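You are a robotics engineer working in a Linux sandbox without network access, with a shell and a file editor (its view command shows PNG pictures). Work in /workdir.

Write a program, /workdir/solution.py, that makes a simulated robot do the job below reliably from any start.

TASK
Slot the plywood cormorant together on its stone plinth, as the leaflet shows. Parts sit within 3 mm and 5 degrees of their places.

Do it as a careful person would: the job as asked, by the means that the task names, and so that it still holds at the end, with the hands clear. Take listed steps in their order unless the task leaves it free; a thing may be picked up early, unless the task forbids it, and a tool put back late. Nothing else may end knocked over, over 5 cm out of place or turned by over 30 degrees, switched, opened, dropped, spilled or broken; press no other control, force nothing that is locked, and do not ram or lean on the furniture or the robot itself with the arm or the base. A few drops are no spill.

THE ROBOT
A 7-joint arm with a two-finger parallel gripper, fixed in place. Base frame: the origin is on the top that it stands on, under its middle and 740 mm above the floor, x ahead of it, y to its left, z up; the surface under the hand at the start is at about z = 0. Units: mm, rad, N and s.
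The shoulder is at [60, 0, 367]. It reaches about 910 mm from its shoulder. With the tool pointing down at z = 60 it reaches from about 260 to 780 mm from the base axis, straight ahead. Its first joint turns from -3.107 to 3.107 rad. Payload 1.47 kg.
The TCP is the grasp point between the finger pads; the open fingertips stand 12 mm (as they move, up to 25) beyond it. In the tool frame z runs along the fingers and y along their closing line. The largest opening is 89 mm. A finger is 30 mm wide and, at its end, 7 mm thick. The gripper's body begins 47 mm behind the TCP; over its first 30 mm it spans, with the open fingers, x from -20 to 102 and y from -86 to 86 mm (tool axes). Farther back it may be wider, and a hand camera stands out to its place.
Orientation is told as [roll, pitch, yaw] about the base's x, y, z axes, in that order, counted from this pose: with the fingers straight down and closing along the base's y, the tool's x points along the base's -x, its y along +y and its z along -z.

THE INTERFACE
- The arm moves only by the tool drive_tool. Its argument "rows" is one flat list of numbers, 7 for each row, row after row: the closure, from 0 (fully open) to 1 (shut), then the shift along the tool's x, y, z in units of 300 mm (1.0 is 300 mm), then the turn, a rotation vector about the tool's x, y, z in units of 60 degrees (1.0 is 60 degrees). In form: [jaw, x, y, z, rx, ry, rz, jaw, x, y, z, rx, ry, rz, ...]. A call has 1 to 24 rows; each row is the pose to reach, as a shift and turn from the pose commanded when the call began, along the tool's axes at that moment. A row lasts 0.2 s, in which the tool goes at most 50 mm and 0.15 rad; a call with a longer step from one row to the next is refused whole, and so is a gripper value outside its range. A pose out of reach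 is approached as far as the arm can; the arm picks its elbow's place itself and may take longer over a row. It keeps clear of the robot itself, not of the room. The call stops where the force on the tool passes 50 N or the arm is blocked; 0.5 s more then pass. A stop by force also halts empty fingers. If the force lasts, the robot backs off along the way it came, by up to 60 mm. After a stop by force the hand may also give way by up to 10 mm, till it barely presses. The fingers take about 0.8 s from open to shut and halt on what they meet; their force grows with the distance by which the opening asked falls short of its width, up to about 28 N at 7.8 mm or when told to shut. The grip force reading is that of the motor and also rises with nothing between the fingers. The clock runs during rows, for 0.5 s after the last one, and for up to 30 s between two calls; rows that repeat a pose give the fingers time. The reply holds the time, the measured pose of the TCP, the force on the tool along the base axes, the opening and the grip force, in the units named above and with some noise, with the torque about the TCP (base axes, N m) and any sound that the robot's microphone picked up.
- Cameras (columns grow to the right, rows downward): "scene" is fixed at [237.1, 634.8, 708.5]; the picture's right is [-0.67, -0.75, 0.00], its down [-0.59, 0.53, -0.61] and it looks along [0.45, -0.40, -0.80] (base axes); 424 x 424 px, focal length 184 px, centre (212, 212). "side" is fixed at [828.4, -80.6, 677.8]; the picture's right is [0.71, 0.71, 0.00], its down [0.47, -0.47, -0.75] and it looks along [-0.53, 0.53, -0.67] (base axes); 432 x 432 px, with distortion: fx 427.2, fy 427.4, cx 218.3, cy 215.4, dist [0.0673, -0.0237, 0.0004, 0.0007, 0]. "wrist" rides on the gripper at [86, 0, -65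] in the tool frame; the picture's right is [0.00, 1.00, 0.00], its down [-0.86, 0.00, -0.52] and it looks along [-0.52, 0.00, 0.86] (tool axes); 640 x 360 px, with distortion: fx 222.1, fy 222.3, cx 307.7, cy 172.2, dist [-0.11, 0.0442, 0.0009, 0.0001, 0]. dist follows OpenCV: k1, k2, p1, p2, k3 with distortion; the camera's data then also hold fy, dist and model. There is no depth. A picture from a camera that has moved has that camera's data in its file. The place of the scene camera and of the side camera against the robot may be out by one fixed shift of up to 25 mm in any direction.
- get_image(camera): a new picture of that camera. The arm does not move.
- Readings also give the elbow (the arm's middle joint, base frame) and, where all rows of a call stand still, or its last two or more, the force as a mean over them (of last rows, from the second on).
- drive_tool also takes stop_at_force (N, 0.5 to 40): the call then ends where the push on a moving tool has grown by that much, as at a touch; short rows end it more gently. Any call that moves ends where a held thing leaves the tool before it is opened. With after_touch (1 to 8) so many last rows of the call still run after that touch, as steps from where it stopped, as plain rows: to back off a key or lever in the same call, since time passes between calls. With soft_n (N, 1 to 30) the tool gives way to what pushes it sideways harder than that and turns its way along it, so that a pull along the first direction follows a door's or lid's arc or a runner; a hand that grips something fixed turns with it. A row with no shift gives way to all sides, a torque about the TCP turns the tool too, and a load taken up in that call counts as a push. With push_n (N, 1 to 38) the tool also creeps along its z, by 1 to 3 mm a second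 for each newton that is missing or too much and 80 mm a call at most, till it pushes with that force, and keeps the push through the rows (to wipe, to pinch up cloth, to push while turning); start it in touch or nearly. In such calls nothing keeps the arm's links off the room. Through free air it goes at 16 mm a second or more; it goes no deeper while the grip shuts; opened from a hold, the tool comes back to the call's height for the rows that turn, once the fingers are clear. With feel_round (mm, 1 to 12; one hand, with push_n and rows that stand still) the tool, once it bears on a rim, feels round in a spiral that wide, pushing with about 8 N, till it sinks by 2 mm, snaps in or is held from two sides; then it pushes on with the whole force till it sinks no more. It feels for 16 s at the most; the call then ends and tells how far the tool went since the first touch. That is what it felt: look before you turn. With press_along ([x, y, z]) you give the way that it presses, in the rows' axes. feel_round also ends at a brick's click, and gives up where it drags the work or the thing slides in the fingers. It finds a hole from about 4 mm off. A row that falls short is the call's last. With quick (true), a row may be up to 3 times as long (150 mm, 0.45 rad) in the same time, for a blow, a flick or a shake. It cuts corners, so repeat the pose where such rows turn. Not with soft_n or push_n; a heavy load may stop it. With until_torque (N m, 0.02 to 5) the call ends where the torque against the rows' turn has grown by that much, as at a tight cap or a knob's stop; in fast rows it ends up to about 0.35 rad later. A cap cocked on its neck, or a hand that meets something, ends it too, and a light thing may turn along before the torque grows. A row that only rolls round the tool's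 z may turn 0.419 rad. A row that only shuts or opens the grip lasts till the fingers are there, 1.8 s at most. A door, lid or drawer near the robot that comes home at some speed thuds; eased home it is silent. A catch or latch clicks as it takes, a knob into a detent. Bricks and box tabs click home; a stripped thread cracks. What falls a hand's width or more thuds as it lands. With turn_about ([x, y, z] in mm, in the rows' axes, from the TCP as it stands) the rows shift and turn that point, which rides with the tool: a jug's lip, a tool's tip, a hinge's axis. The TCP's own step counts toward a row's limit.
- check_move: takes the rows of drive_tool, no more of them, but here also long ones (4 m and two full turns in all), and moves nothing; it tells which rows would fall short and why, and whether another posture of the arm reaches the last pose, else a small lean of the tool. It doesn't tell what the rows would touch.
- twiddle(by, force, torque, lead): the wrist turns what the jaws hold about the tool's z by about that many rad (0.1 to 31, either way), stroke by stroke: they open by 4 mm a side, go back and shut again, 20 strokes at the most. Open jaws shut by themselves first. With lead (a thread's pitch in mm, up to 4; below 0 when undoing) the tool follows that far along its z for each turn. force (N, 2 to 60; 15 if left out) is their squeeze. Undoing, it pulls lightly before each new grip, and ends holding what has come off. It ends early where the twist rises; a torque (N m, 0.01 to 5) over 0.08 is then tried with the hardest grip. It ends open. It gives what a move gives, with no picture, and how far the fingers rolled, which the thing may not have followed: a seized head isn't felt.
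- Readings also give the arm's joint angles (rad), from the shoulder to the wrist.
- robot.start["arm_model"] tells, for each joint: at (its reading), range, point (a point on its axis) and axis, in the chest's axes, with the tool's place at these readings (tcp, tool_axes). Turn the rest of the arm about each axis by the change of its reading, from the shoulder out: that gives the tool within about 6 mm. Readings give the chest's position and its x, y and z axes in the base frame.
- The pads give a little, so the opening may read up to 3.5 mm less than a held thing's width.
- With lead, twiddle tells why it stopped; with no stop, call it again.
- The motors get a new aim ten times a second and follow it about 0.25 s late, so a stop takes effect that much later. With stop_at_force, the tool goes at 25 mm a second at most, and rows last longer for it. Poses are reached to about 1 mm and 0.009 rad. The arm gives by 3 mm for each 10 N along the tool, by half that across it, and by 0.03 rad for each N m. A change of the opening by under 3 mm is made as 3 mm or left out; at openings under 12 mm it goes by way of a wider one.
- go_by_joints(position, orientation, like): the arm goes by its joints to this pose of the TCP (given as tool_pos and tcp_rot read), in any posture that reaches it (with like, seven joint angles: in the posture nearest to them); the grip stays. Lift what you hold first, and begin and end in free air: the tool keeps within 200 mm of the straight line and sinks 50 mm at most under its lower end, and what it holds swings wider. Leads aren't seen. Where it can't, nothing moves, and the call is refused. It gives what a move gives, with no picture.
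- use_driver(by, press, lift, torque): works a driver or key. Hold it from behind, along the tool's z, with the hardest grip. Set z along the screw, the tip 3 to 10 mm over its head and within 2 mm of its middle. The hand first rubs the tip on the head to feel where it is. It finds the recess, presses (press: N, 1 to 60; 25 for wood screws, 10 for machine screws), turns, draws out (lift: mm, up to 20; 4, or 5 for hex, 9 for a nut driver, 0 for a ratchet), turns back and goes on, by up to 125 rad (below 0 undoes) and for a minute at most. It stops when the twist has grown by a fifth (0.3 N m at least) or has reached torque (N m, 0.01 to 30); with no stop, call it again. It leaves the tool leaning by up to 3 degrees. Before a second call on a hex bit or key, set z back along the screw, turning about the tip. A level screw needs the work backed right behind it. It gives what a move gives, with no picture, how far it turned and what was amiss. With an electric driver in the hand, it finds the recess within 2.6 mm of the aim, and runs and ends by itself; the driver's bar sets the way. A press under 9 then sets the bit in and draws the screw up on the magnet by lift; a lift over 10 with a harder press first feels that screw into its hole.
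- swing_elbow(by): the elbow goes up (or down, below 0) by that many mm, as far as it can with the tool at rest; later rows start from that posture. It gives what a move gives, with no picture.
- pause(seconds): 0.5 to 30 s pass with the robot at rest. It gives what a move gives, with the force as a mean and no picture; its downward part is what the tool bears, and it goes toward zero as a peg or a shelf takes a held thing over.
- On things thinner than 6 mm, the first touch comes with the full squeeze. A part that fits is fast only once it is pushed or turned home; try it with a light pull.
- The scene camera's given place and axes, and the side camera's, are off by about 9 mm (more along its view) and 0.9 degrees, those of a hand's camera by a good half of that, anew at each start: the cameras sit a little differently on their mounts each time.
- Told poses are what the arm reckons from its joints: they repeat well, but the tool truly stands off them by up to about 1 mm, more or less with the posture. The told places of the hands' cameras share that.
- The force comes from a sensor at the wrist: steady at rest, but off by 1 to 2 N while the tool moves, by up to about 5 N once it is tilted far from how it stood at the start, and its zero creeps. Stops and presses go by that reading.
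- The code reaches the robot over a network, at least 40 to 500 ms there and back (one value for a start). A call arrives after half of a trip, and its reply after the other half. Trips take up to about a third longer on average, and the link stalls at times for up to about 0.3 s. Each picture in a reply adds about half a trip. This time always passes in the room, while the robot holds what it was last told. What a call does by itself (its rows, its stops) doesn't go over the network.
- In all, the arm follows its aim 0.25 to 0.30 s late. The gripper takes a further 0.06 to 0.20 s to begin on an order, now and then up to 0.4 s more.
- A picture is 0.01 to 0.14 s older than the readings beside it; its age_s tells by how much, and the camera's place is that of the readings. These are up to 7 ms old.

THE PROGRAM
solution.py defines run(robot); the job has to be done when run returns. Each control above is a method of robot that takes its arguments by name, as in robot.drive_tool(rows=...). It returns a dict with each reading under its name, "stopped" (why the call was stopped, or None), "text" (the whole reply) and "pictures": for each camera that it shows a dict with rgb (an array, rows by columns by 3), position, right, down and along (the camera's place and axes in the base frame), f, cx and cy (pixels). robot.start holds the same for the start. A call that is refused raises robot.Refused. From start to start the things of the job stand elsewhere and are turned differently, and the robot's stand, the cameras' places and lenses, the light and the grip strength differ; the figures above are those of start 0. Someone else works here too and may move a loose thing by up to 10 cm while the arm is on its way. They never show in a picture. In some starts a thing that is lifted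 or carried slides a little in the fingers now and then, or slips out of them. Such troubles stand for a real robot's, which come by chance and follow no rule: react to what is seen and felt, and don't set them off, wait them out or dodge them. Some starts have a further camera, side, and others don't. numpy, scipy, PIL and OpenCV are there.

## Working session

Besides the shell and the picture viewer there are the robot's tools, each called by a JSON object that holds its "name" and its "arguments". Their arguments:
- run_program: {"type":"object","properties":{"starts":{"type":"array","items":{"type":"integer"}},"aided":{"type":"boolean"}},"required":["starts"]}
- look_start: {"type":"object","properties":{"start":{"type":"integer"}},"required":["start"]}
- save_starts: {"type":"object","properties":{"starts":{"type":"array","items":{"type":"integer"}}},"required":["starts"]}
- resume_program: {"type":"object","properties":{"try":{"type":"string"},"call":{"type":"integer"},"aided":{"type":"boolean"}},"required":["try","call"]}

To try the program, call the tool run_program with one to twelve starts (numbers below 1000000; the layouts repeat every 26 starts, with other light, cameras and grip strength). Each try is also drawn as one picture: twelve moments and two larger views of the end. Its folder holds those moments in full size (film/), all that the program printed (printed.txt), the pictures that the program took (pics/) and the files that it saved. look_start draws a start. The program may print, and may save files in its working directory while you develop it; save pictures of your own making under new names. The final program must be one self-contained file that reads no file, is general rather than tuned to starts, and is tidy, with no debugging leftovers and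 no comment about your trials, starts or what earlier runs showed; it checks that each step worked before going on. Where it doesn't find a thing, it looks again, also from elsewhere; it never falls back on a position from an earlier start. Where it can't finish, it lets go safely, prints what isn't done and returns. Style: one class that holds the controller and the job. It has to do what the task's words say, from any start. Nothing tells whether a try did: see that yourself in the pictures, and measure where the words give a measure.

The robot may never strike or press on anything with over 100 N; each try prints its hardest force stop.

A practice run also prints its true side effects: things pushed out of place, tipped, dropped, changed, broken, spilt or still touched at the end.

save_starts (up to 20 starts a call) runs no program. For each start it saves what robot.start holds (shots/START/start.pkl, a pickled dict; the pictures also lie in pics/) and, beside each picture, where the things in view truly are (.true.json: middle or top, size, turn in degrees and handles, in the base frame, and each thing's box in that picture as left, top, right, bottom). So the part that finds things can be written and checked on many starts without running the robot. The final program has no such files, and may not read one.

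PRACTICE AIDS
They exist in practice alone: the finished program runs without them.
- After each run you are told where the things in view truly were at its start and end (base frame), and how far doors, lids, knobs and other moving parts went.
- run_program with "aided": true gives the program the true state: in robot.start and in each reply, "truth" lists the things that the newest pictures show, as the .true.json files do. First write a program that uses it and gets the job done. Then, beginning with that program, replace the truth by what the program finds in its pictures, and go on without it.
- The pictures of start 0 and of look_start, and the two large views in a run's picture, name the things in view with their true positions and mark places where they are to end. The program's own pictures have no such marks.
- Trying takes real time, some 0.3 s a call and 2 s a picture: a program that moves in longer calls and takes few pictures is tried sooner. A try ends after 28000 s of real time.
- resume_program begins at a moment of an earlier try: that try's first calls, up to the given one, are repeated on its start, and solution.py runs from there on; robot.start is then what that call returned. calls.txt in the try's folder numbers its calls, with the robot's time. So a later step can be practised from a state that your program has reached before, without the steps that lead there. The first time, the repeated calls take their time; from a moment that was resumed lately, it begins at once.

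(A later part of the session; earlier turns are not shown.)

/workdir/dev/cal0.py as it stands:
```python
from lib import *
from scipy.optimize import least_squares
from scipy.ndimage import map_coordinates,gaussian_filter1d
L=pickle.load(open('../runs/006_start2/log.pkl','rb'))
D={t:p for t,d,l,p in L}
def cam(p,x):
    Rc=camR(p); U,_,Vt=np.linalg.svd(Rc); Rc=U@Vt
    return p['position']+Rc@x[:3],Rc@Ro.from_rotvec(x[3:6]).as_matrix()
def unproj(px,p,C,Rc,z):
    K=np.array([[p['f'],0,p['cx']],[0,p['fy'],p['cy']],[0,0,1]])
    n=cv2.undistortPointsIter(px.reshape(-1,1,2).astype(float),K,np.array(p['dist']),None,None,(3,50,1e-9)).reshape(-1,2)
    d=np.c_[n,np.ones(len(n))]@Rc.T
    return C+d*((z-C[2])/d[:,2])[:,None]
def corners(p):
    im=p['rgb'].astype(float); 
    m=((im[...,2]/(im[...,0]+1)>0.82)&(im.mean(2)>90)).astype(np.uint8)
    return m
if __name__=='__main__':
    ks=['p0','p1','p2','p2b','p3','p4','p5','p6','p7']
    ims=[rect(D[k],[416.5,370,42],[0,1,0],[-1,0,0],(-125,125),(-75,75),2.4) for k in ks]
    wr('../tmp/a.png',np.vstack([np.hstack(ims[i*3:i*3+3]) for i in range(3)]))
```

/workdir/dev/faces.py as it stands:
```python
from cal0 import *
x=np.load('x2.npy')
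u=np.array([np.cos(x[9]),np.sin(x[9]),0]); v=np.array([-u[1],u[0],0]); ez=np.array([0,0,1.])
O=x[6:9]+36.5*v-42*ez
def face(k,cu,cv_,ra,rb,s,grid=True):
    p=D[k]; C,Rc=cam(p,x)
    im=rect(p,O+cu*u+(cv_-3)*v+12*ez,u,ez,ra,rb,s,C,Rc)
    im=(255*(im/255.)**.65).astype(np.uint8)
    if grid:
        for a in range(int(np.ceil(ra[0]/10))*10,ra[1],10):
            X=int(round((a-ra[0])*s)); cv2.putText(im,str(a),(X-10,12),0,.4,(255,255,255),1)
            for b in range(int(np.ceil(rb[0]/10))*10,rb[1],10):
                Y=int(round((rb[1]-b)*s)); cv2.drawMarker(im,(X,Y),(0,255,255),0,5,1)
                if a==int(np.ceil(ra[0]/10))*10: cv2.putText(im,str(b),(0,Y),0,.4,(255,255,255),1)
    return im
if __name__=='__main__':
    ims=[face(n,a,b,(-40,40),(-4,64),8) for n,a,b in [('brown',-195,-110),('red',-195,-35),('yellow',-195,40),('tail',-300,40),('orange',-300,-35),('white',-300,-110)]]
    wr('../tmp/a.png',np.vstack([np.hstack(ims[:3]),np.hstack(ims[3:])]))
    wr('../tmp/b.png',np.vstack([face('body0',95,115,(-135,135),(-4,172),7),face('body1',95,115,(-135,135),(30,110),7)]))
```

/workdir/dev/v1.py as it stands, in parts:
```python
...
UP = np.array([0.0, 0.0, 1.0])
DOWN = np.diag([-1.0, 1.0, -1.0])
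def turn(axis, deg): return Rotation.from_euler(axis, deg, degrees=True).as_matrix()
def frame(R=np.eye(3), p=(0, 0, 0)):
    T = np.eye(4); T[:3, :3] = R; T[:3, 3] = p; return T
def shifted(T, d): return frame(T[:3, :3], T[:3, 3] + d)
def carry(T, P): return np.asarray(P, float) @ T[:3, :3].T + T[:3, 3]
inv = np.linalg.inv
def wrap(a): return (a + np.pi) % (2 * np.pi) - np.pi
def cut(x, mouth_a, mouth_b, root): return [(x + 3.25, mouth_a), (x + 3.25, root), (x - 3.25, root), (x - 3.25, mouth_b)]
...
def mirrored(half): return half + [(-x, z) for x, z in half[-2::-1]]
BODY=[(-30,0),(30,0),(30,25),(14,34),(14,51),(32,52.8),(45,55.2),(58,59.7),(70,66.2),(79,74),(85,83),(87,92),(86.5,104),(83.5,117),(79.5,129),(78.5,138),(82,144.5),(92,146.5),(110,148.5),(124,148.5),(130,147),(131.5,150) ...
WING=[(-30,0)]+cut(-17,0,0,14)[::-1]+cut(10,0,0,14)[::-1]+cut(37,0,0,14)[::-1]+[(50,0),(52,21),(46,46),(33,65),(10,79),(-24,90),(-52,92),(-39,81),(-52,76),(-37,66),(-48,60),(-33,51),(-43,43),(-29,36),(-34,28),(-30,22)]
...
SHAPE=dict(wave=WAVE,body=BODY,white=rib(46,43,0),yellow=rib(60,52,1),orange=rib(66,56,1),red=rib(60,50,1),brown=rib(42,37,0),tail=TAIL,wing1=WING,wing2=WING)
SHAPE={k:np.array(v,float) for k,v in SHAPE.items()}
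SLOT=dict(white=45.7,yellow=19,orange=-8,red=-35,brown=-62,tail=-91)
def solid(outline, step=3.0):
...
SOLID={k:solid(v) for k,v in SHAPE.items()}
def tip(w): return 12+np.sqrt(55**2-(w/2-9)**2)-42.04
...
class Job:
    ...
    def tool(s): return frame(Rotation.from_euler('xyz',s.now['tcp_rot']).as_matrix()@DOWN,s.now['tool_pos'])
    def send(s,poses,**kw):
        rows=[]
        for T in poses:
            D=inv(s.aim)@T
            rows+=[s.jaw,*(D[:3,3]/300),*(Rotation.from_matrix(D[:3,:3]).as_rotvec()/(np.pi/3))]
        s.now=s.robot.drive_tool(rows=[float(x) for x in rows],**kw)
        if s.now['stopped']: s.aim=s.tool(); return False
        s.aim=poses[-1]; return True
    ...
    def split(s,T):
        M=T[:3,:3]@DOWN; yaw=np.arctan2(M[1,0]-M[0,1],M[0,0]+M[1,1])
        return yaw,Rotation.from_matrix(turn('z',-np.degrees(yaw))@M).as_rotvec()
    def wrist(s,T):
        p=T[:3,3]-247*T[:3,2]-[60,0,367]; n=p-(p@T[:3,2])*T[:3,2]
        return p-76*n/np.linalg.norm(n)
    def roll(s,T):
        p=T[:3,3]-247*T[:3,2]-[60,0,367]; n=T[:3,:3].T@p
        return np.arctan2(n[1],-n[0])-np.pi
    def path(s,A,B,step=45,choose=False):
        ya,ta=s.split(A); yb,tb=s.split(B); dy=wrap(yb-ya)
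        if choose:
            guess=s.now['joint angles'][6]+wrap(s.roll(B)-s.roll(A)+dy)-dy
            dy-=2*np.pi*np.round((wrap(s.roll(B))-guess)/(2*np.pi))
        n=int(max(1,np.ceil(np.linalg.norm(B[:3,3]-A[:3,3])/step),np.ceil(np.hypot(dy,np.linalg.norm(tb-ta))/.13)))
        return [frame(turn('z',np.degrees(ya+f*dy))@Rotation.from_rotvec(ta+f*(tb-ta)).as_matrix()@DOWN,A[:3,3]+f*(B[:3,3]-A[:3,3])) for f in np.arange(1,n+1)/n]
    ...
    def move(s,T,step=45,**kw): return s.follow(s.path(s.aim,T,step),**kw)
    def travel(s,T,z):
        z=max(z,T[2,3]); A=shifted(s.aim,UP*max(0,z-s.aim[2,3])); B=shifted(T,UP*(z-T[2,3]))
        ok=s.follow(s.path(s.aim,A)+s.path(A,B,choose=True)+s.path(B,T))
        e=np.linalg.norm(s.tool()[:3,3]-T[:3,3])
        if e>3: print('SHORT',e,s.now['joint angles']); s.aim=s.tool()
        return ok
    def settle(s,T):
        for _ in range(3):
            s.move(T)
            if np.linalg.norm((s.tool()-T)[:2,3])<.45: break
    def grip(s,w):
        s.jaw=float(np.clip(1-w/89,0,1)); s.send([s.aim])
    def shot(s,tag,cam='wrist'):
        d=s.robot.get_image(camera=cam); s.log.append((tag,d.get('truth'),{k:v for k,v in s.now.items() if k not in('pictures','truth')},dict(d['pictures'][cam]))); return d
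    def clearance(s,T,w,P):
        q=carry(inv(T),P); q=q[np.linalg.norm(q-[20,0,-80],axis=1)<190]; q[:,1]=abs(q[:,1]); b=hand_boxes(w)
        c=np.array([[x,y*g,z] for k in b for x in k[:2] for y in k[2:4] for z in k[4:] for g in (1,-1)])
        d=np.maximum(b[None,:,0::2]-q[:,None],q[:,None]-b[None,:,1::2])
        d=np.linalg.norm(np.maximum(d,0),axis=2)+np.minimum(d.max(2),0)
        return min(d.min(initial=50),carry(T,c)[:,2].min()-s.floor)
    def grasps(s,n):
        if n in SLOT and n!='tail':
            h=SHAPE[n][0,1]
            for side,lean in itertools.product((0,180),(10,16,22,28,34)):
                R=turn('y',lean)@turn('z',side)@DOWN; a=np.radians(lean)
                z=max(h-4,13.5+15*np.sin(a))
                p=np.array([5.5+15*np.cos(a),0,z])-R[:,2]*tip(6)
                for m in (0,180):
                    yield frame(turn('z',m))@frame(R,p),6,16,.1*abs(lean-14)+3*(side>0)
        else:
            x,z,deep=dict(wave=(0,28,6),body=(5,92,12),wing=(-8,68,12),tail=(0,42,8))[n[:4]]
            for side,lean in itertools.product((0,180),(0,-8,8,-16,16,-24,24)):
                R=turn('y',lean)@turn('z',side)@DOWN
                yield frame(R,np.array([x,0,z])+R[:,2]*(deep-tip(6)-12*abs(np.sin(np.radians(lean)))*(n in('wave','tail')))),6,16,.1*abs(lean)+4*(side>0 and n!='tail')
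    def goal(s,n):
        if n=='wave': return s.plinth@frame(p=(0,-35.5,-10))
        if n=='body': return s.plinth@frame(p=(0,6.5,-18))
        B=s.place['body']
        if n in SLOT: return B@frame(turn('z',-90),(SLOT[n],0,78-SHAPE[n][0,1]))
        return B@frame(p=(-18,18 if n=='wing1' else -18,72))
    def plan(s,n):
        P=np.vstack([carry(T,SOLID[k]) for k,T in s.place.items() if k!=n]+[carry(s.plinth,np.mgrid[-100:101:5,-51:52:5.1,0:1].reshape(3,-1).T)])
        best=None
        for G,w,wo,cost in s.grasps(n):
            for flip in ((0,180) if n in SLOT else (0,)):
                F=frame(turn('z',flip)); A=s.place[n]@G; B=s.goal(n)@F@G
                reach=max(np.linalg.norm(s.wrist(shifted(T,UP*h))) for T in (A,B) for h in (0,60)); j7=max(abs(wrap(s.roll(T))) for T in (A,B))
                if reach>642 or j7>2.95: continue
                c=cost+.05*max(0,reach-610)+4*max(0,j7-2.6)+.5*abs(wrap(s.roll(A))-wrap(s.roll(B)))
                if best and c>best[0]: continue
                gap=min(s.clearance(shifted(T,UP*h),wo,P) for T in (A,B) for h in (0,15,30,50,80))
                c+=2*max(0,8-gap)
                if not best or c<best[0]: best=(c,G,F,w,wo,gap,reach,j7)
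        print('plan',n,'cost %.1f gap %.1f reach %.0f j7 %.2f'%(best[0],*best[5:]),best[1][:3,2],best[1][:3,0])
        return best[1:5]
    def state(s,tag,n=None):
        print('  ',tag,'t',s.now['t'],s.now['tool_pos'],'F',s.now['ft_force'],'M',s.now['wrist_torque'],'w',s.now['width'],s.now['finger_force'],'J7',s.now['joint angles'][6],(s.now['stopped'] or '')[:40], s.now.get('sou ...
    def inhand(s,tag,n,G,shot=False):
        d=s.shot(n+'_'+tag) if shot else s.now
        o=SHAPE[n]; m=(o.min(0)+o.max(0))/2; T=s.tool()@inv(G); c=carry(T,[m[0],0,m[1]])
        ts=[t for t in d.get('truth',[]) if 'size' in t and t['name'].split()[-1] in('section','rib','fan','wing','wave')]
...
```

```bash
cd /workdir/dev && python faces.py && cd .. && python - <<'E'
import re
src=open('dev/v1.py').read()
head=src[:src.index("    def grasps(s,n):")]
head=head.replace("cut(45.7,98.5,100.5,78)+cut(19,103.5,104,78)+cut(-8,104.5,104.3,78)+cut(-35,102.3,101,78)+cut(-62,96,94.5,78)+cut(-91,90,89,78)","cut(46,98.5,100.5,80)+cut(19,103.5,104,80)+cut(-8,104.5,104.3,80)+cut(-35,102.3,101,80)+cut(-62,96,94.5,80)+cut(-92,90,89,80)").replace("white=45.7","white=46").replace("tail=-91","tail=-92")
body='''    def grasps(s,n):
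        top=SHAPE[n][:,1].max()
        x,z,deep=dict(wave=(0,28,8),body=(5,92,14),wing=(-8,68,14),tail=(0,48,16)).get(n[:4],(0,top,15))
        for side,lean in itertools.product((0,180),(0,-8,8,-16,16,-24,24)):
            R=turn('y',lean)@turn('z',side)@DOWN
            yield frame(R,np.array([x,0,z-deep+15*abs(np.sin(np.radians(lean)))])-R[:,2]*tip(6)),6,16,.2*abs(lean)+4*(side>0 and n not in SLOT)
    def goal(s,n):
        if n=='wave': return s.plinth@frame(p=(0,-35.5,-10))
        if n=='body': return s.plinth@frame(p=(0,6.5,-18))
        B=s.plinth@frame(p=(0,6.5,-18))
        if n in SLOT: return B@frame(turn('z',-90),(SLOT[n],0,(80-SHAPE[n][0,1]) if n!='tail' else 62))
        return B@frame(p=(-18,18 if n=='wing1' else -18,72))
    def plan(s,n):
        P=np.vstack([carry(T,SOLID[k]) for k,T in s.place.items() if k!=n]+[carry(s.plinth,np.mgrid[-100:101:5,-51:52:5.1,0:1].reshape(3,-1).T)])
        best=None
        for G,w,wo,cost in s.grasps(n):
            for flip in ((0,180) if n in SLOT else (0,)):
                F=frame(turn('z',flip)); A=s.place[n]@G; B=s.goal(n)@F@G
                if n in SLOT:
                    back=dict(white=101,yellow=104.5,orange=104.5,red=103,brown=97,tail=91)[n]+24
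                    low=min(carry(B,[[x,0,tip(6)] for x in (-15,15)])[:,2]); B=shifted(B,UP*max(0,back+2.5-low))
                reach=max(np.linalg.norm(s.wrist(shifted(T,UP*h))) for T in (A,B) for h in (0,60)); j7=max(abs(wrap(s.roll(T))) for T in (A,B))
                if reach>642 or j7>2.95: continue
                c=cost+.05*max(0,reach-610)+4*max(0,j7-2.6)+.5*abs(wrap(s.roll(A))-wrap(s.roll(B)))
                if best and c>best[0]: continue
                gap=min(s.clearance(shifted(T,UP*h),wo,P) for T in (A,B) for h in (5,15,30,50,80))
                c+=2*max(0,6-gap)
                if not best or c<best[0]: best=(c,G,F,w,wo,B[2,3]-(s.goal(n)@F@G)[2,3],gap,reach,j7)
        print(n,'cost %.1f rel %.1f gap %.1f reach %.0f j7 %.2f'%(best[0],*best[5:]),best[1][2,2].round(2),end=' | ')
        return best[1:6]
    def truth(s,n,c):
        o=SHAPE[n]
        ts=[t for t in s.now.get('truth',[]) if 'size' in t and t['name'].split()[-1] in('section','rib','fan','wing','wave')]
        return min(ts,key=lambda t:np.linalg.norm(t['centre']-c)+300*abs(t['size'][0]-round(np.ptp(o[:,0])))*(n!='body')+300*abs(t['size'][2]-round(np.ptp(o[:,1]))))
    def off(s,n,T):
        o=SHAPE[n]; m=(o.min(0)+o.max(0))/2; c=carry(T,[m[0],0,m[1]]); t=s.truth(n,c)
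        return T[:3,:3].T@(t['centre']-c),t
    def inhand(s,tag,n,G,lim=1.5):
        d,t=s.off(n,s.tool()@inv(G))
        if np.abs(d).max()>lim or t['tilt']>1: print(tag,d.round(1),t['tilt'],t['centre'] if np.abs(d).max()>15 else '','t',s.now['t'],end=' | ')
        return np.linalg.norm(d)
    def watch(s,skip):
        cur=[(t['name'],t['size'],np.array(t['centre']),t['yaw']) for t in s.now.get('truth',[]) if 'size' in t and 'centre' in t]
        for a in cur:
            old=[b for b in s.last if b[:2]==a[:2]]
            if old and min(np.linalg.norm(a[2]-b[2]) for b in old)>3 and not (skip and abs(a[1][2]-np.ptp(SHAPE[skip][:,1]))<.9): print('MOVED',a,old,'t',s.now['t'])
        s.last=cur
    def run(s):
        tr=s.robot.start['truth']; wv=[t for t in tr if t['name']=='plywood wave'][0]
        R=turn('z',wv['yaw']); B=frame(R,np.array([*wv['centre'][:2],12])-R@[240,-110,0]); s.floor=12; s.high=300
        if abs(wv['yaw']-135)<1: B[:2,3]=np.array([502.05,-35.36])
        s.plinth=B@frame(p=(0,-36.5,30)); s.last=[]; s.watch(None); print(len(s.last),'things')
        s.place={k:B@frame(p=(x,y,0)) for k,(x,y) in dict(wave=(240,-110),body=(90,115),white=(-300,-110),yellow=(-195,40),orange=(-300,-35),red=(-195,-35),brown=(-195,-110),tail=(-300,40),wing1=(242,40),wing2=(232,-35)).items()}
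        s.travel(shifted(s.aim,UP*max(0,340-s.aim[2,3])),340)
        s.travel(frame(s.aim[:3,:3],s.plinth[:3,3]+UP*260),340); s.watch(None)
        for n in SHAPE:
            G,F,w,wo,rel=s.plan(n); A=s.place[n]@G
            s.jaw=1-wo/89
            s.travel(shifted(A,UP*35),230); s.watch(None)
            s.settle(shifted(A,UP*35)); s.move(A,8,stop_at_force=8)
            s.grip(0); s.send([s.aim]*2); G=inv(s.place[n])@s.tool(); s.inhand('grip',n,G)
            s.move(shifted(A,UP*40),10); s.inhand('lift',n,G)
            goal=s.goal(n)@F; D=goal@G; up=dict(wave=16,body=24,tail=34).get(n,SHAPE[n][0,1]+32 if n in SLOT else 40)
            ok=s.travel(shifted(D,UP*up),max(D[2,3]+up,200+G[2,3]+(10 if n!='body' else -60)))
            if ok: s.settle(shifted(D,UP*up))
            e=s.inhand('hover',n,G); s.watch(n)
            if e>15:
                print('LOST'); s.shot(n+'_scene','scene'); s.place.pop(n)
                if n=='body': break
                continue
            for k in range(2):
                end=shifted(s.aim,UP*(D[2,3]+(rel or -2)-s.aim[2,3]))
                s.send(s.path(s.aim,end,3)[:24],stop_at_force=5+2*k); left=s.tool()[2,3]-D[2,3]-rel
                if left<1.5: break
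                print('jam %.1f'%left,s.now['ft_force'],end=' | ')
            s.inhand('seat',n,G)
            s.grip(wo); s.place[n]=goal
            s.move(shifted(s.aim,UP*70),15); d,t=s.off(n,goal); print('final',d.round(1),t['tilt']); s.watch(n)
def run(robot):
    j=Job(robot)
    try: j.run()
    finally: pickle.dump(j.log,open('log.pkl','wb'))
'''
open('dev/v2.py','w').write(head+body)
E
cp dev/v2.py solution.py
```

```text
(no output)
```

View /workdir/tmp/a.png

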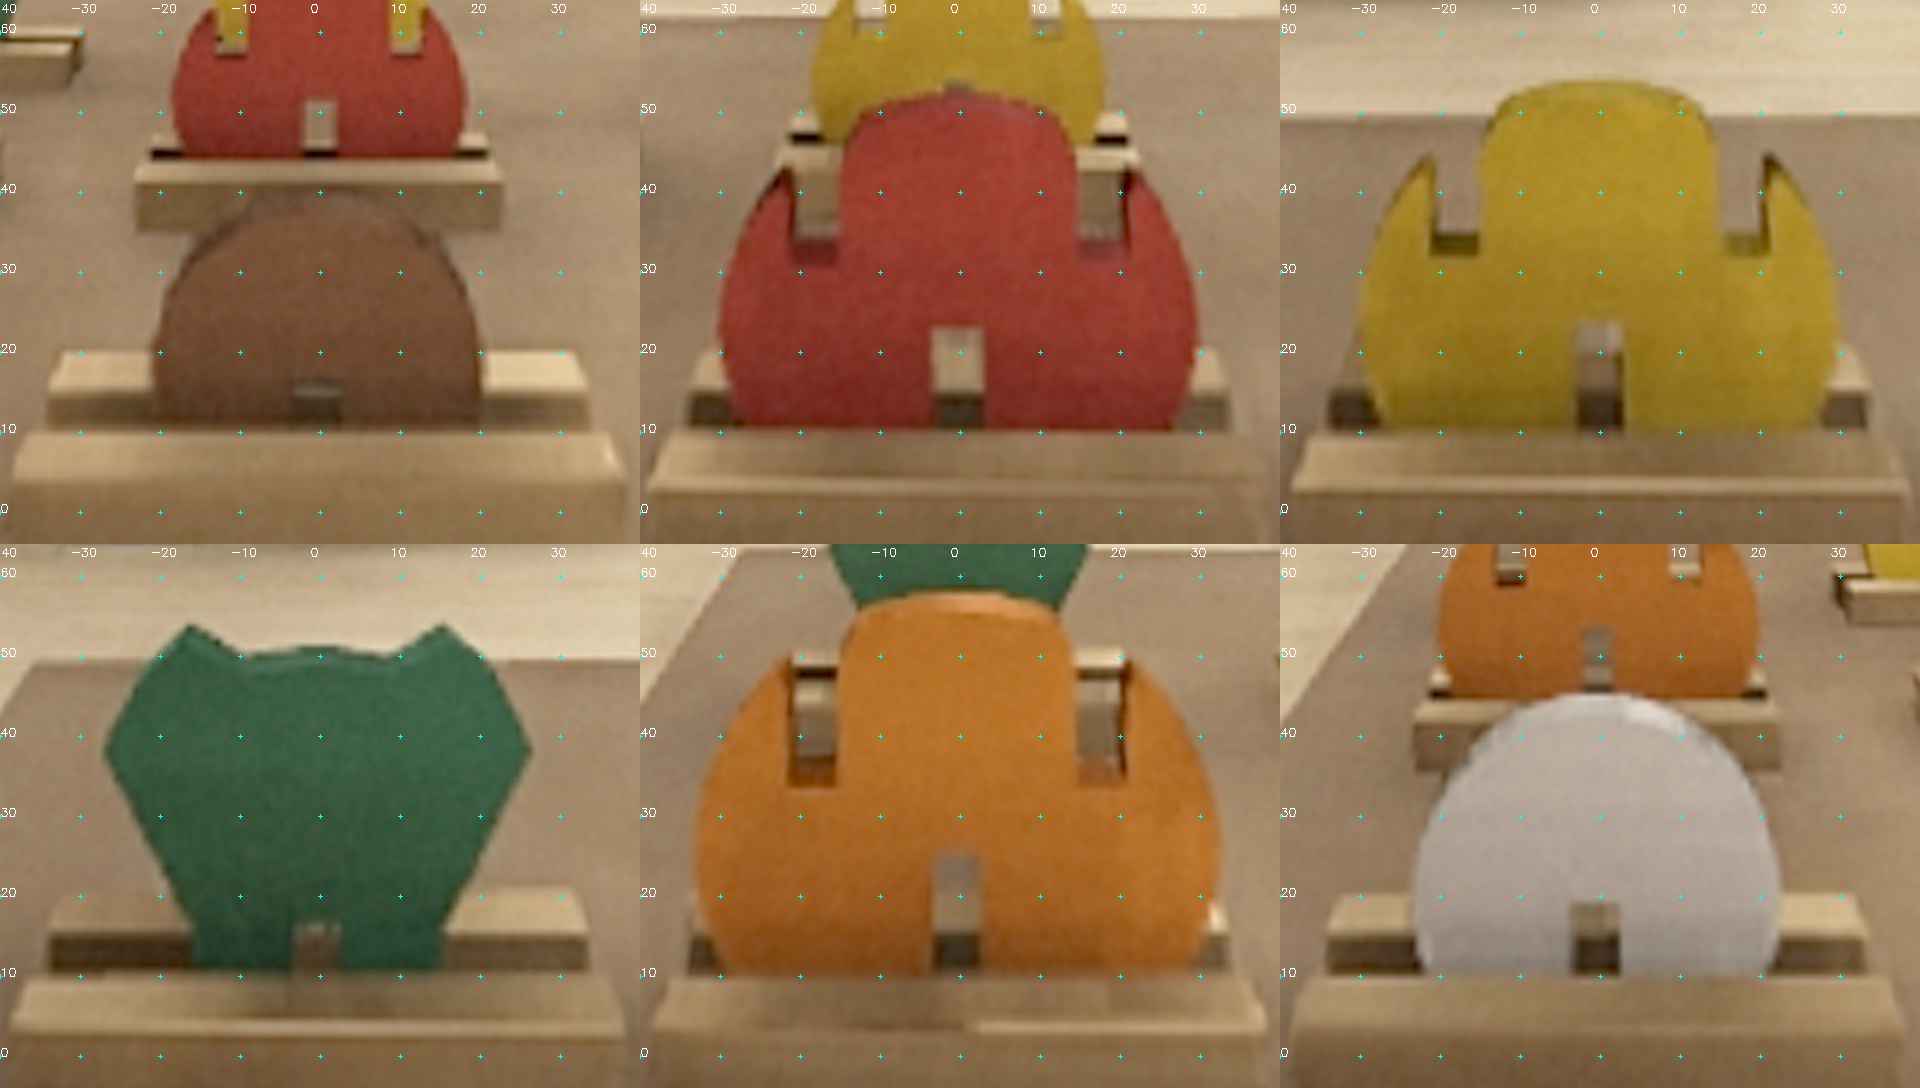

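{"name": "run_program", "arguments": {"starts": [7,10,1], "aided": true}}

```text
start 7: the program ran to its end; ended at 271 s after 128 calls; force stops 0; side effects: bird wing0 is still touched; picture: runs/010_start7/film.png
truly, at the start (base frame, mm): cormorant body section middle [315.0, 465.0, 95.0], turned 90.0 degrees; plywood rib middle [540.0, 175.0, 31.0], turned 90.0 degrees; plywood rib middle [465.0, 175.0, 37.0], turned 90.0 degrees; plywood rib middle [465.0, 70.0, 40.0], turned 90.0 degrees; plywood rib middle [390.0, 175.0, 38.0], turned 90.0 degrees; plywood rib middle [540.0, 70.0, 33.0], turned 90.0 degrees; tail fan middle [390.0, 70.0, 38.0], turned 90.0 degrees; plywood wing middle [465.0, 602.0, 58.0], turned 90.0 degrees; plywood wing middle [390.0, 612.0, 58.0], turned 90.0 degrees; plywood wave middle [540.0, 610.0, 30.0], turned 90.0 degrees; stone plinth middle [466.0, 370.0, 27.0], turned 90.0 degrees; sculpture board middle [430.0, 370.0, 12.0], turned 90.0 degrees
truly, at the end (base frame, mm): cormorant body section middle [425.0, 354.0, 45.0], turned 93.0 degrees; plywood rib middle [462.0, 308.0, 61.0], turned -179.0 degrees; plywood rib middle [551.0, 334.0, 36.0], turned 0.0 degrees; plywood rib middle [466.0, 362.0, 72.0], turned -180.0 degrees; plywood rib middle [390.0, 175.0, 38.0], turned 90.0 degrees; plywood rib middle [236.0, 475.0, 3.0], turned 25.0 degrees; tail fan middle [460.0, 278.0, 68.0], turned 180.0 degrees; plywood wing middle [478.0, 377.0, 182.0], turned 90.0 degrees; plywood wing middle [390.0, 612.0, 58.0], turned 90.0 degrees; plywood wave middle [540.0, 610.0, 30.0], turned 90.0 degrees; stone plinth middle [467.0, 370.0, 27.0], turned 90.0 degrees; sculpture board middle [430.0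, 370.0, 12.0], turned 90.0 degrees; cormorant leaflet middle [105.0, 420.0, 133.0], turned 99.0 degrees
5.5 reach 520 j7 1.94 -0.99 | MOVED ('cormorant body section', [253.0, 6.0, 166.0], array([345., 197.,  59.]), 0.0) [('cormorant body section', [253.0, 6.0, 166.0], array([460., 379., 172.]), 90.0)] t 87.5
MOVED ('plywood rib', [60.0, 6.0, 52.0], array([393., 180.,  40.]), 91.0) [('plywood rib', [60.0, 6.0, 52.0], array([390., 175.,  38.]), 90.0)] t 87.5
MOVED ('plywood rib', [46.0, 6.0, 43.0], array([386., 189.,  67.]), 94.0) [('plywood rib', [46.0, 6.0, 43.0], array([460., 421., 178.]), -180.0)] t 87.5
STOP stopped in row 4: the force on the tool changed by as much as was asked; the commanded pose now lies on the row's line, as far along as the tool got
grip [ 0.  -3.  -0.1] 7  t 96.1 | lift [ -0.3  -0.8 -24.8] 7 [392.0, 175.0, 38.0] t 97.9 | hover [  69.1  213.8 -124.5] 0 [390.0, 175.0, 38.0] t 106.7 | MOVED ('cormorant body section', [253.0, 6.0, 166.0], array([429., 346., 180.]), 90.0) [('cormorant body section', [253.0, 6.0, 166.0], array([345., 197.,  59.]), 0.0)] t 106.7
MOVED ('plywood rib', [46.0, 6.0, 43.0], array([439., 387., 181.]), 15.0) [('plywood rib', [46.0, 6.0, 43.0], array([386., 189.,  67.]), 94.0)] t 106.7
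LOST
orange cost 0.5 rel 14.0 gap 8.6 reach 473 j7 1.74 -1.0 | MOVED ('cormorant body section', [253.0, 6.0, 166.0], array([425., 354.,  45.]), 93.0) [('cormorant body section', [253.0, 6.0, 166.0], array([429., 346., 180.]), 90.0)] t 111.7
MOVED ('plywood rib', [46.0, 6.0, 43.0], array([236., 475.,   3.]), 25.0) [('plywood rib', [46.0, 6.0, 43.0], array([439., 387., 181.]), 15.0)] t 111.7
hover [-0.2  0.4 -3. ] 0  t 129.3 | seat [-0.5  0.4 -3.7] 0  t 133.4 | final [ -6.   -0.  -32.1] 10
red cost 0.6 rel 15.5 gap 8.2 reach 456 j7 1.98 -1.0 | final [-91.    1.  -68.1] 168
brown cost 2.2 rel 16.0 gap 6.8 reach 470 j7 1.83 -0.99 | final [ -2.   -0.  -43.1] 0
tail cost 0.6 rel 0.0 gap 8.3 reach 419 j7 2.53 -1.0 | hover [ 0.5  0.1 -2.2] 0  t 220.3 | seat [ 1.1  0.8 -3. ] 0  t 223.8 | final [ -0.  -0. -44.] 0
wing1 cost 0.5 rel 0.0 gap 22.9 reach 613 j7 2.64 -1.0 | SHORT 191.9576995881112 [3.06, -1.255, -1.567, 1.634, -1.253, 1.553, 0.869]
lift [ 0.2  1.7 -0.2] 0  t 243.3 | SHORT 270.83105434938585 [3.058, -0.712, -1.635, 1.625, -0.714, 1.473, 1.84]
hover [ 259.8   52.  -123.1] 0 [390.0, 612.0, 58.0] t 250.2 | LOST
wing2 cost 5.9 rel 0.0 gap 15.6 reach 614 j7 0.93 -0.99 | grip [25.  0.  0.] 0 [465.0, 627.0, 58.0] t 263.6 | lift [24.5  0.9  0.2] 0 [465.0, 626.0, 98.0] t 265.5 | hover [25.2  0.1  0.1] 0 [478.0, 377.0, 182.0] t 270.2 | LOST

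start 10: the program ran to its end; ended at 270 s after 138 calls; force stops 0; side effects: none; picture: runs/010_start10/film.png
truly, at the start (base frame, mm): cormorant body section middle [215.0, 464.0, 95.0], turned 90.0 degrees; plywood rib middle [440.0, 175.0, 31.0], turned 90.0 degrees; plywood rib middle [365.0, 175.0, 37.0], turned 90.0 degrees; plywood rib middle [365.0, 70.0, 40.0], turned 90.0 degrees; plywood rib middle [290.0, 175.0, 38.0], turned 90.0 degrees; plywood rib middle [440.0, 70.0, 33.0], turned 90.0 degrees; tail fan middle [290.0, 70.0, 38.0], turned 90.0 degrees; plywood wing middle [365.0, 602.0, 58.0], turned 90.0 degrees; plywood wing middle [290.0, 612.0, 58.0], turned 90.0 degrees; plywood wave middle [440.0, 610.0, 30.0], turned 90.0 degrees; cormorant leaflet middle [-2.0, 426.0, 133.0], turned 99.0 degrees
truly, at the end (base frame, mm): cormorant body section middle [360.0, 375.0, 107.0], turned 90.0 degrees; plywood rib middle [360.0, 309.0, 104.0], turned -180.0 degrees; plywood rib middle [360.0, 335.0, 104.0], turned -180.0 degrees; plywood rib middle [360.0, 362.0, 104.0], turned -180.0 degrees; plywood rib middle [360.0, 389.0, 104.0], turned -180.0 degrees; plywood rib middle [360.0, 416.0, 104.0], turned 180.0 degrees; tail fan middle [360.0, 278.0, 112.0], turned 180.0 degrees; plywood wing middle [378.0, 352.0, 142.0], turned 90.0 degrees; plywood wing middle [342.0, 352.0, 142.0], turned 90.0 degrees; plywood wave middle [402.0, 370.0, 50.0], turned 90.0 degrees; stone plinth middle [367.0, 370.0, 27.0], turned 90.0 degrees; sculpture board middle [330.0, 370.0, 12.0], turned 90.0 degrees; cormorant leaflet middle [-2.0, 426.0, 133.0], turned 99.0 degrees
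11 things
wave cost 2.0 rel 0.0 gap 14.7 reach 616 j7 2.54 -0.99 | jam 8.1 [0.0, -0.1, -0.2] | final [ 0. -0.  0.] 0
body cost 1.1 rel 0.0 gap 45.5 reach 418 j7 2.82 -1.0 | final [-0.8 -0.  -0.2] 0
white cost 24.6 rel 17.0 gap -6.1 reach 446 j7 1.75 -1.0 | jam 4.4 [0.0, 0.0, 2.0] | jam 4.0 [-0.3, 0.9, 7.4] | final [-0.  -5.  -2.1] 4
MOVED ('cormorant body section', [253.0, 6.0, 166.0], array([360., 380., 109.]), 90.0) [('cormorant body section', [253.0, 6.0, 166.0], array([360., 374., 107.]), 90.0)] t 81.2
yellow cost 3.2 rel 16.0 gap 5.5 reach 451 j7 2.08 -0.99 | hover [ 0.4 -0.  -5.9] 0  t 99.6 | jam 16.7 [0.1, -0.2, 0.7] | jam 16.0 [-0.2, -0.1, 0.0] | seat [-0.   1.3 -5.1] 2  t 103.5 | final [-0.  -0.  -0.1] 0
MOVED ('cormorant body section', [253.0, 6.0, 166.0], array([360., 374., 107.]), 90.0) [('cormorant body section', [253.0, 6.0, 166.0], array([360., 379., 109.]), 90.0)] t 106.4
MOVED ('plywood rib', [46.0, 6.0, 43.0], array([360., 415., 104.]), -180.0) [('plywood rib', [46.0, 6.0, 43.0], array([360., 421., 102.]), 180.0)] t 106.4
orange cost 0.5 rel 14.0 gap 8.6 reach 406 j7 1.80 -1.0 | final [-0.   1.  -0.1] 0
red cost 0.6 rel 15.5 gap 8.2 reach 385 j7 2.09 -1.0 | hover [-0.2  0.9 -4.1] 0  t 154.6 | seat [ 0.   0.4 -3.7] 0  t 158.0 | final [-0.  -0.  -0.1] 0
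brown cost 2.2 rel 16.0 gap 6.8 reach 393 j7 2.39 -0.99 | final [-0.  -0.  -0.1] 0
tail cost 0.6 rel 0.0 gap 8.3 reach 343 j7 2.39 -1.0 | final [-0. -0.  0.] 0
wing1 cost 0.9 rel 0.0 gap 22.9 reach 571 j7 2.78 -1.0 | final [-0.  2.  0.] 1
wing2 cost 4.1 rel 0.0 gap 11.8 reach 593 j7 0.75 -1.0 | final [ 0. -0.  0.] 0

start 1: the program ran to its end; ended at 266 s after 132 calls; force stops 0; side effects: none; picture: runs/010_start1/film.png
truly, at the start (base frame, mm): cormorant body section middle [235.0, 265.0, 95.0], turned -180.0 degrees; plywood rib middle [525.0, 490.0, 31.0], turned 180.0 degrees; plywood rib middle [525.0, 415.0, 37.0], turned 180.0 degrees; plywood rib middle [630.0, 415.0, 40.0], turned 180.0 degrees; plywood rib middle [525.0, 340.0, 38.0], turned 180.0 degrees; plywood rib middle [630.0, 490.0, 33.0], turned -180.0 degrees; tail fan middle [630.0, 340.0, 38.0], turned 180.0 degrees; plywood wing middle [98.0, 415.0, 58.0], turned 180.0 degrees; plywood wing middle [88.0, 340.0, 58.0], turned 180.0 degrees; plywood wave middle [90.0, 490.0, 30.0], turned -180.0 degrees; cormorant leaflet middle [392.0, 39.0, 133.0], turned -161.0 degrees; sculpture board middle [330.0, 380.0, 12.0], turned 180.0 degrees; stone plinth middle [330.0, 416.0, 27.0], turned 180.0 degrees
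truly, at the end (base frame, mm): cormorant body section middle [325.0, 410.0, 107.0], turned -180.0 degrees; plywood rib middle [392.0, 410.0, 104.0], turned -90.0 degrees; plywood rib middle [365.0, 410.0, 104.0], turned -90.0 degrees; plywood rib middle [338.0, 410.0, 104.0], turned -90.0 degrees; plywood rib middle [311.0, 410.0, 104.0], turned -90.0 degrees; plywood rib middle [284.0, 410.0, 104.0], turned -90.0 degrees; tail fan middle [422.0, 410.0, 112.0], turned -90.0 degrees; plywood wing middle [348.0, 428.0, 142.0], turned 180.0 degrees; plywood wing middle [348.0, 392.0, 142.0], turned 180.0 degrees; plywood wave middle [330.0, 452.0, 50.0], turned 180.0 degrees; stone plinth middle [330.0, 417.0, 27.0], turned 180.0 degrees; sculpture board middle [330.0, 380.0, 12.0], turned 180.0 degrees; cormorant leaflet middle [392.0, 39.0, 133.0], turned -161.0 degrees
13 things
wave cost 0.2 rel 0.0 gap 14.7 reach 453 j7 1.51 -1.0 | hover [-0.5  0.5 -1.7] 0  t 27.5 | jam 9.8 [-0.3, 0.1, 0.0] | jam 1.5 [-0.1, -0.2, 0.8] | seat [-0.1  0.7 -1.5] 0  t 30.8 | final [0. 0. 0.] 0
body cost 0.0 rel 0.0 gap 45.5 reach 418 j7 1.00 -1.0 | final [ 0.2 -0.  -0.2] 0
white cost 27.7 rel 17.0 gap -5.5 reach 627 j7 0.82 -0.96 | jam 3.0 [-0.5, 0.3, 0.4] | jam 2.7 [-1.7, -0.1, 4.6] | final [-0.  -5.  -2.1] 4
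MOVED ('cormorant body section', [253.0, 6.0, 166.0], array([320., 410., 109.]), 180.0) [('cormorant body section', [253.0, 6.0, 166.0], array([325., 410., 107.]), 180.0)] t 81.7
yellow cost 3.1 rel 16.0 gap 5.5 reach 533 j7 0.59 -0.99 | jam 10.7 [0.1, 0.3, -0.2] | final [ 0.   1.  -0.1] 0
MOVED ('cormorant body section', [253.0, 6.0, 166.0], array([326., 410., 107.]), 180.0) [('cormorant body section', [253.0, 6.0, 166.0], array([321., 410., 109.]), 180.0)] t 109.3
MOVED ('plywood rib', [46.0, 6.0, 43.0], array([285., 410., 104.]), -90.0) [('plywood rib', [46.0, 6.0, 43.0], array([280., 410., 102.]), -90.0)] t 109.3
orange cost 1.6 rel 14.0 gap 8.6 reach 630 j7 0.63 -1.0 | final [ 0.   0.  -0.1] 0
red cost 0.7 rel 15.5 gap 8.2 reach 549 j7 0.73 -1.0 | final [ 0.   0.  -0.1] 0
brown cost 2.4 rel 16.0 gap 5.2 reach 603 j7 0.81 -1.0 | final [ 0.   0.  -0.1] 0
tail cost 0.6 rel 0.0 gap 8.3 reach 590 j7 0.72 -1.0 | final [0. 0. 0.] 0
wing1 cost 0.3 rel 0.0 gap 22.9 reach 431 j7 1.47 -1.0 | final [ 0.  3. -1.] 2
wing2 cost 3.5 rel 0.0 gap 7.6 reach 418 j7 1.66 -0.96 | final [0. 0. 0.] 0
```

```bash
cd /workdir; head -c 1500 runs/010_start7/printed.txt; python - <<'E'
import pickle,numpy as np
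for r in ('009_start4','009_start10'):
    L=pickle.load(open(f'runs/{r}/log.pkl','rb'))
    for l in L:
        if l[0].endswith('_grip') or l[0].startswith('cal'): print(l[0],l[2]['joint angles'],l[2]['elbow'])
E
```

```text
12 things
wave cost 5.9 rel 0.0 gap 14.8 reach 628 j7 2.29 -0.91 | SHORT 210.40141502504022 [0.944, 1.152, -0.529, 0.445, 0.466, 1.803, -0.087]
STOP stopped in row 10: the force on the tool changed by as much as was asked; the commanded pose now lies on the row's line, as far along as the tool got
lift [-39.9  72.9  27.3] 0 [540.0, 610.0, 30.0] t 26.7 | hover [239.6 -37.9 -36.8] 0 [540.0, 610.0, 30.0] t 32.6 | MOVED ('plywood wing', [104.0, 6.0, 92.0], array([462., 627.,  58.]), 90.0) [('plywood wing', [104.0, 6.0, 92.0], array([465., 602.,  58.]), 90.0), ('plywood wing', [104.0, 6.0, 92.0], array([390., 612.,  58.]), 90.0)] t 32.6
LOST
body cost 0.3 rel 0.0 gap 50.0 reach 477 j7 2.64 -1.0 | final [ 0.2 -0.  -0.2] 0
white cost 24.7 rel 17.0 gap -6.1 reach 510 j7 1.72 -1.0 | jam 2.6 [0.2, 1.4, 3.7] | jam 2.3 [0.0, 1.6, 3.6] | final [-0.  -5.  73.9] 1
MOVED ('cormorant body section', [253.0, 6.0, 166.0], array([460., 379., 172.]), 90.0) [('cormorant body section', [253.0, 6.0, 166.0], array([460., 375., 107.]), 90.0)] t 82.6
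yellow cost 3.2 rel 16.0 gap 5.5 reach 520 j7 1.94 -0.99 | MOVED ('cormorant body section', [253.0, 6.0, 166.0], array([345., 197.,  59.]), 0.0) [('cormorant body section', [253.0, 6.0, 166.0], array([460., 379., 172.]), 90.0)] t 87.5
MOVED ('plywood rib', [60.0, 6.0, 52.0], array([393., 180.,  40.]), 91.0) [('plywood rib', [60.0, 6.0, 52.0], array([390., 175.,  38.]), 90.0)] t 87.5
MOVED ('plywood rib', [46.0, 6.0, 43.0], array([386., 189.,  67.]), 94.0) [cal180 [0.028, 0.113, -0.024, 2.248, -0.002, 0.784, -2.349] [145.0, 0.9, 651.8]
cal90 [0.105, 0.176, -0.105, 2.166, 0.028, 0.799, -0.805] [163.1, 4.9, 646.0]
cal0 [0.183, 0.183, -0.23, 2.164, 0.059, 0.799, 0.7] [164.0, 6.9, 646.2]
cal270 [0.278, 0.119, -0.326, 2.251, 0.054, 0.777, 2.272] [144.9, 6.8, 652.2]
wave_grip [0.562, 0.414, -0.014, 2.454, 0.016, 0.272, 1.319] [201.1, 88.0, 614.3]
body_grip [0.237, -0.058, -0.426, 2.862, -0.072, 0.33, 0.668] [94.9, -14.2, 662.1]
white_grip [0.01, 1.175, -0.297, 1.129, 0.148, 0.639, 0.6] [350.1, -12.1, 434.1]
yellow_grip [-0.147, 0.7, -0.166, 1.974, 0.059, 0.332, 0.463] [283.9, -41.9, 558.0]
orange_grip [-0.098, 1.054, -0.262, 1.293, 0.223, 0.67, 0.405] [337.1, -40.9, 467.0]
red_grip [-0.003, 0.796, -0.208, 1.794, 0.106, 0.428, 0.555] [305.0, -12.1, 535.2]
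brown_grip [0.171, 0.901, -0.286, 1.663, 0.072, 0.394, 0.728] [320.1, 30.0, 509.1]
tail_grip [-0.161, 0.897, -0.255, 1.681, 0.03, 0.202, 0.469] [315.1, -55.1, 510.0]
wing1_grip [-0.63, -0.023, 1.049, 2.955, 0.106, 0.202, 1.105] [102.8, 25.2, 661.1]
wing2_grip [-1.318, -0.429, 2.039, 2.759, -0.251, 0.169, 1.798] [69.0, 151.1, 624.2]
cal270 [1.065, 0.154, -0.164, 2.197, 0.035, 0.792, -2.265] [113.9, 80.0, 649.0]
cal180 [1.213, 0.23, -0.328, 2.108, 0.105, 0.82, -0.749] [115.9, 101.9, 641.0]
cal90 [1.353, 0.239, -0.515, 2.121, 0.157, 0.817, 0.74] [110.0, 105.0, 641.2]
cal0 [1.539, 0.19, -0.695, 2.203, 0.168, 0.798, 2.306] [96.9, 94.1, 647.1]
wave_grip [1.201, 1.203, -0.379, 1.023, 0.548, 0.888, 2.313] [183.1, 264.1, 426.9]
body_grip [1.689, 0.466, -0.436, 2.154, 0.353, 0.588, 2.567] [61.0, 175.0, 608.0]
white_grip [1.878, -0.939, -2.11, 2.438, -1.169, 0.562, -0.859] [179.0, -226.8, 517.9]
yellow_grip [2.384, -0.492, -2.304, 2.787, -1.529, 0.188, -0.024] [210.0, -88.0, 609.1]
orange_grip [1.794, -0.742, -2.075, 2.679, -1.326, 0.492, -0.651] [153.2, -200.9, 566.0]
red_grip [2.559, -0.494, -2.438, 2.656, -1.014, 0.161, -0.506] [224.1, -67.0, 606.0]
brown_grip [2.492, -0.665, -2.402, 2.461, -0.75, 0.223, -0.857] [250.0, -99.9, 573.9]
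tail_grip [1.669, -0.415, -1.869, 3.04, 0.168, 0.063, 1.201] [122.9, -127.0, 628.9]
wing1_grip [1.716, 1.08, -0.761, 1.349, 0.789, 1.023, 2.377] [56.0, 279.1, 471.2]
wing2_grip [1.3, 1.011, -0.318, 1.234, 0.339, 0.949, -0.646] [148.9, 260.1, 480.0]
```

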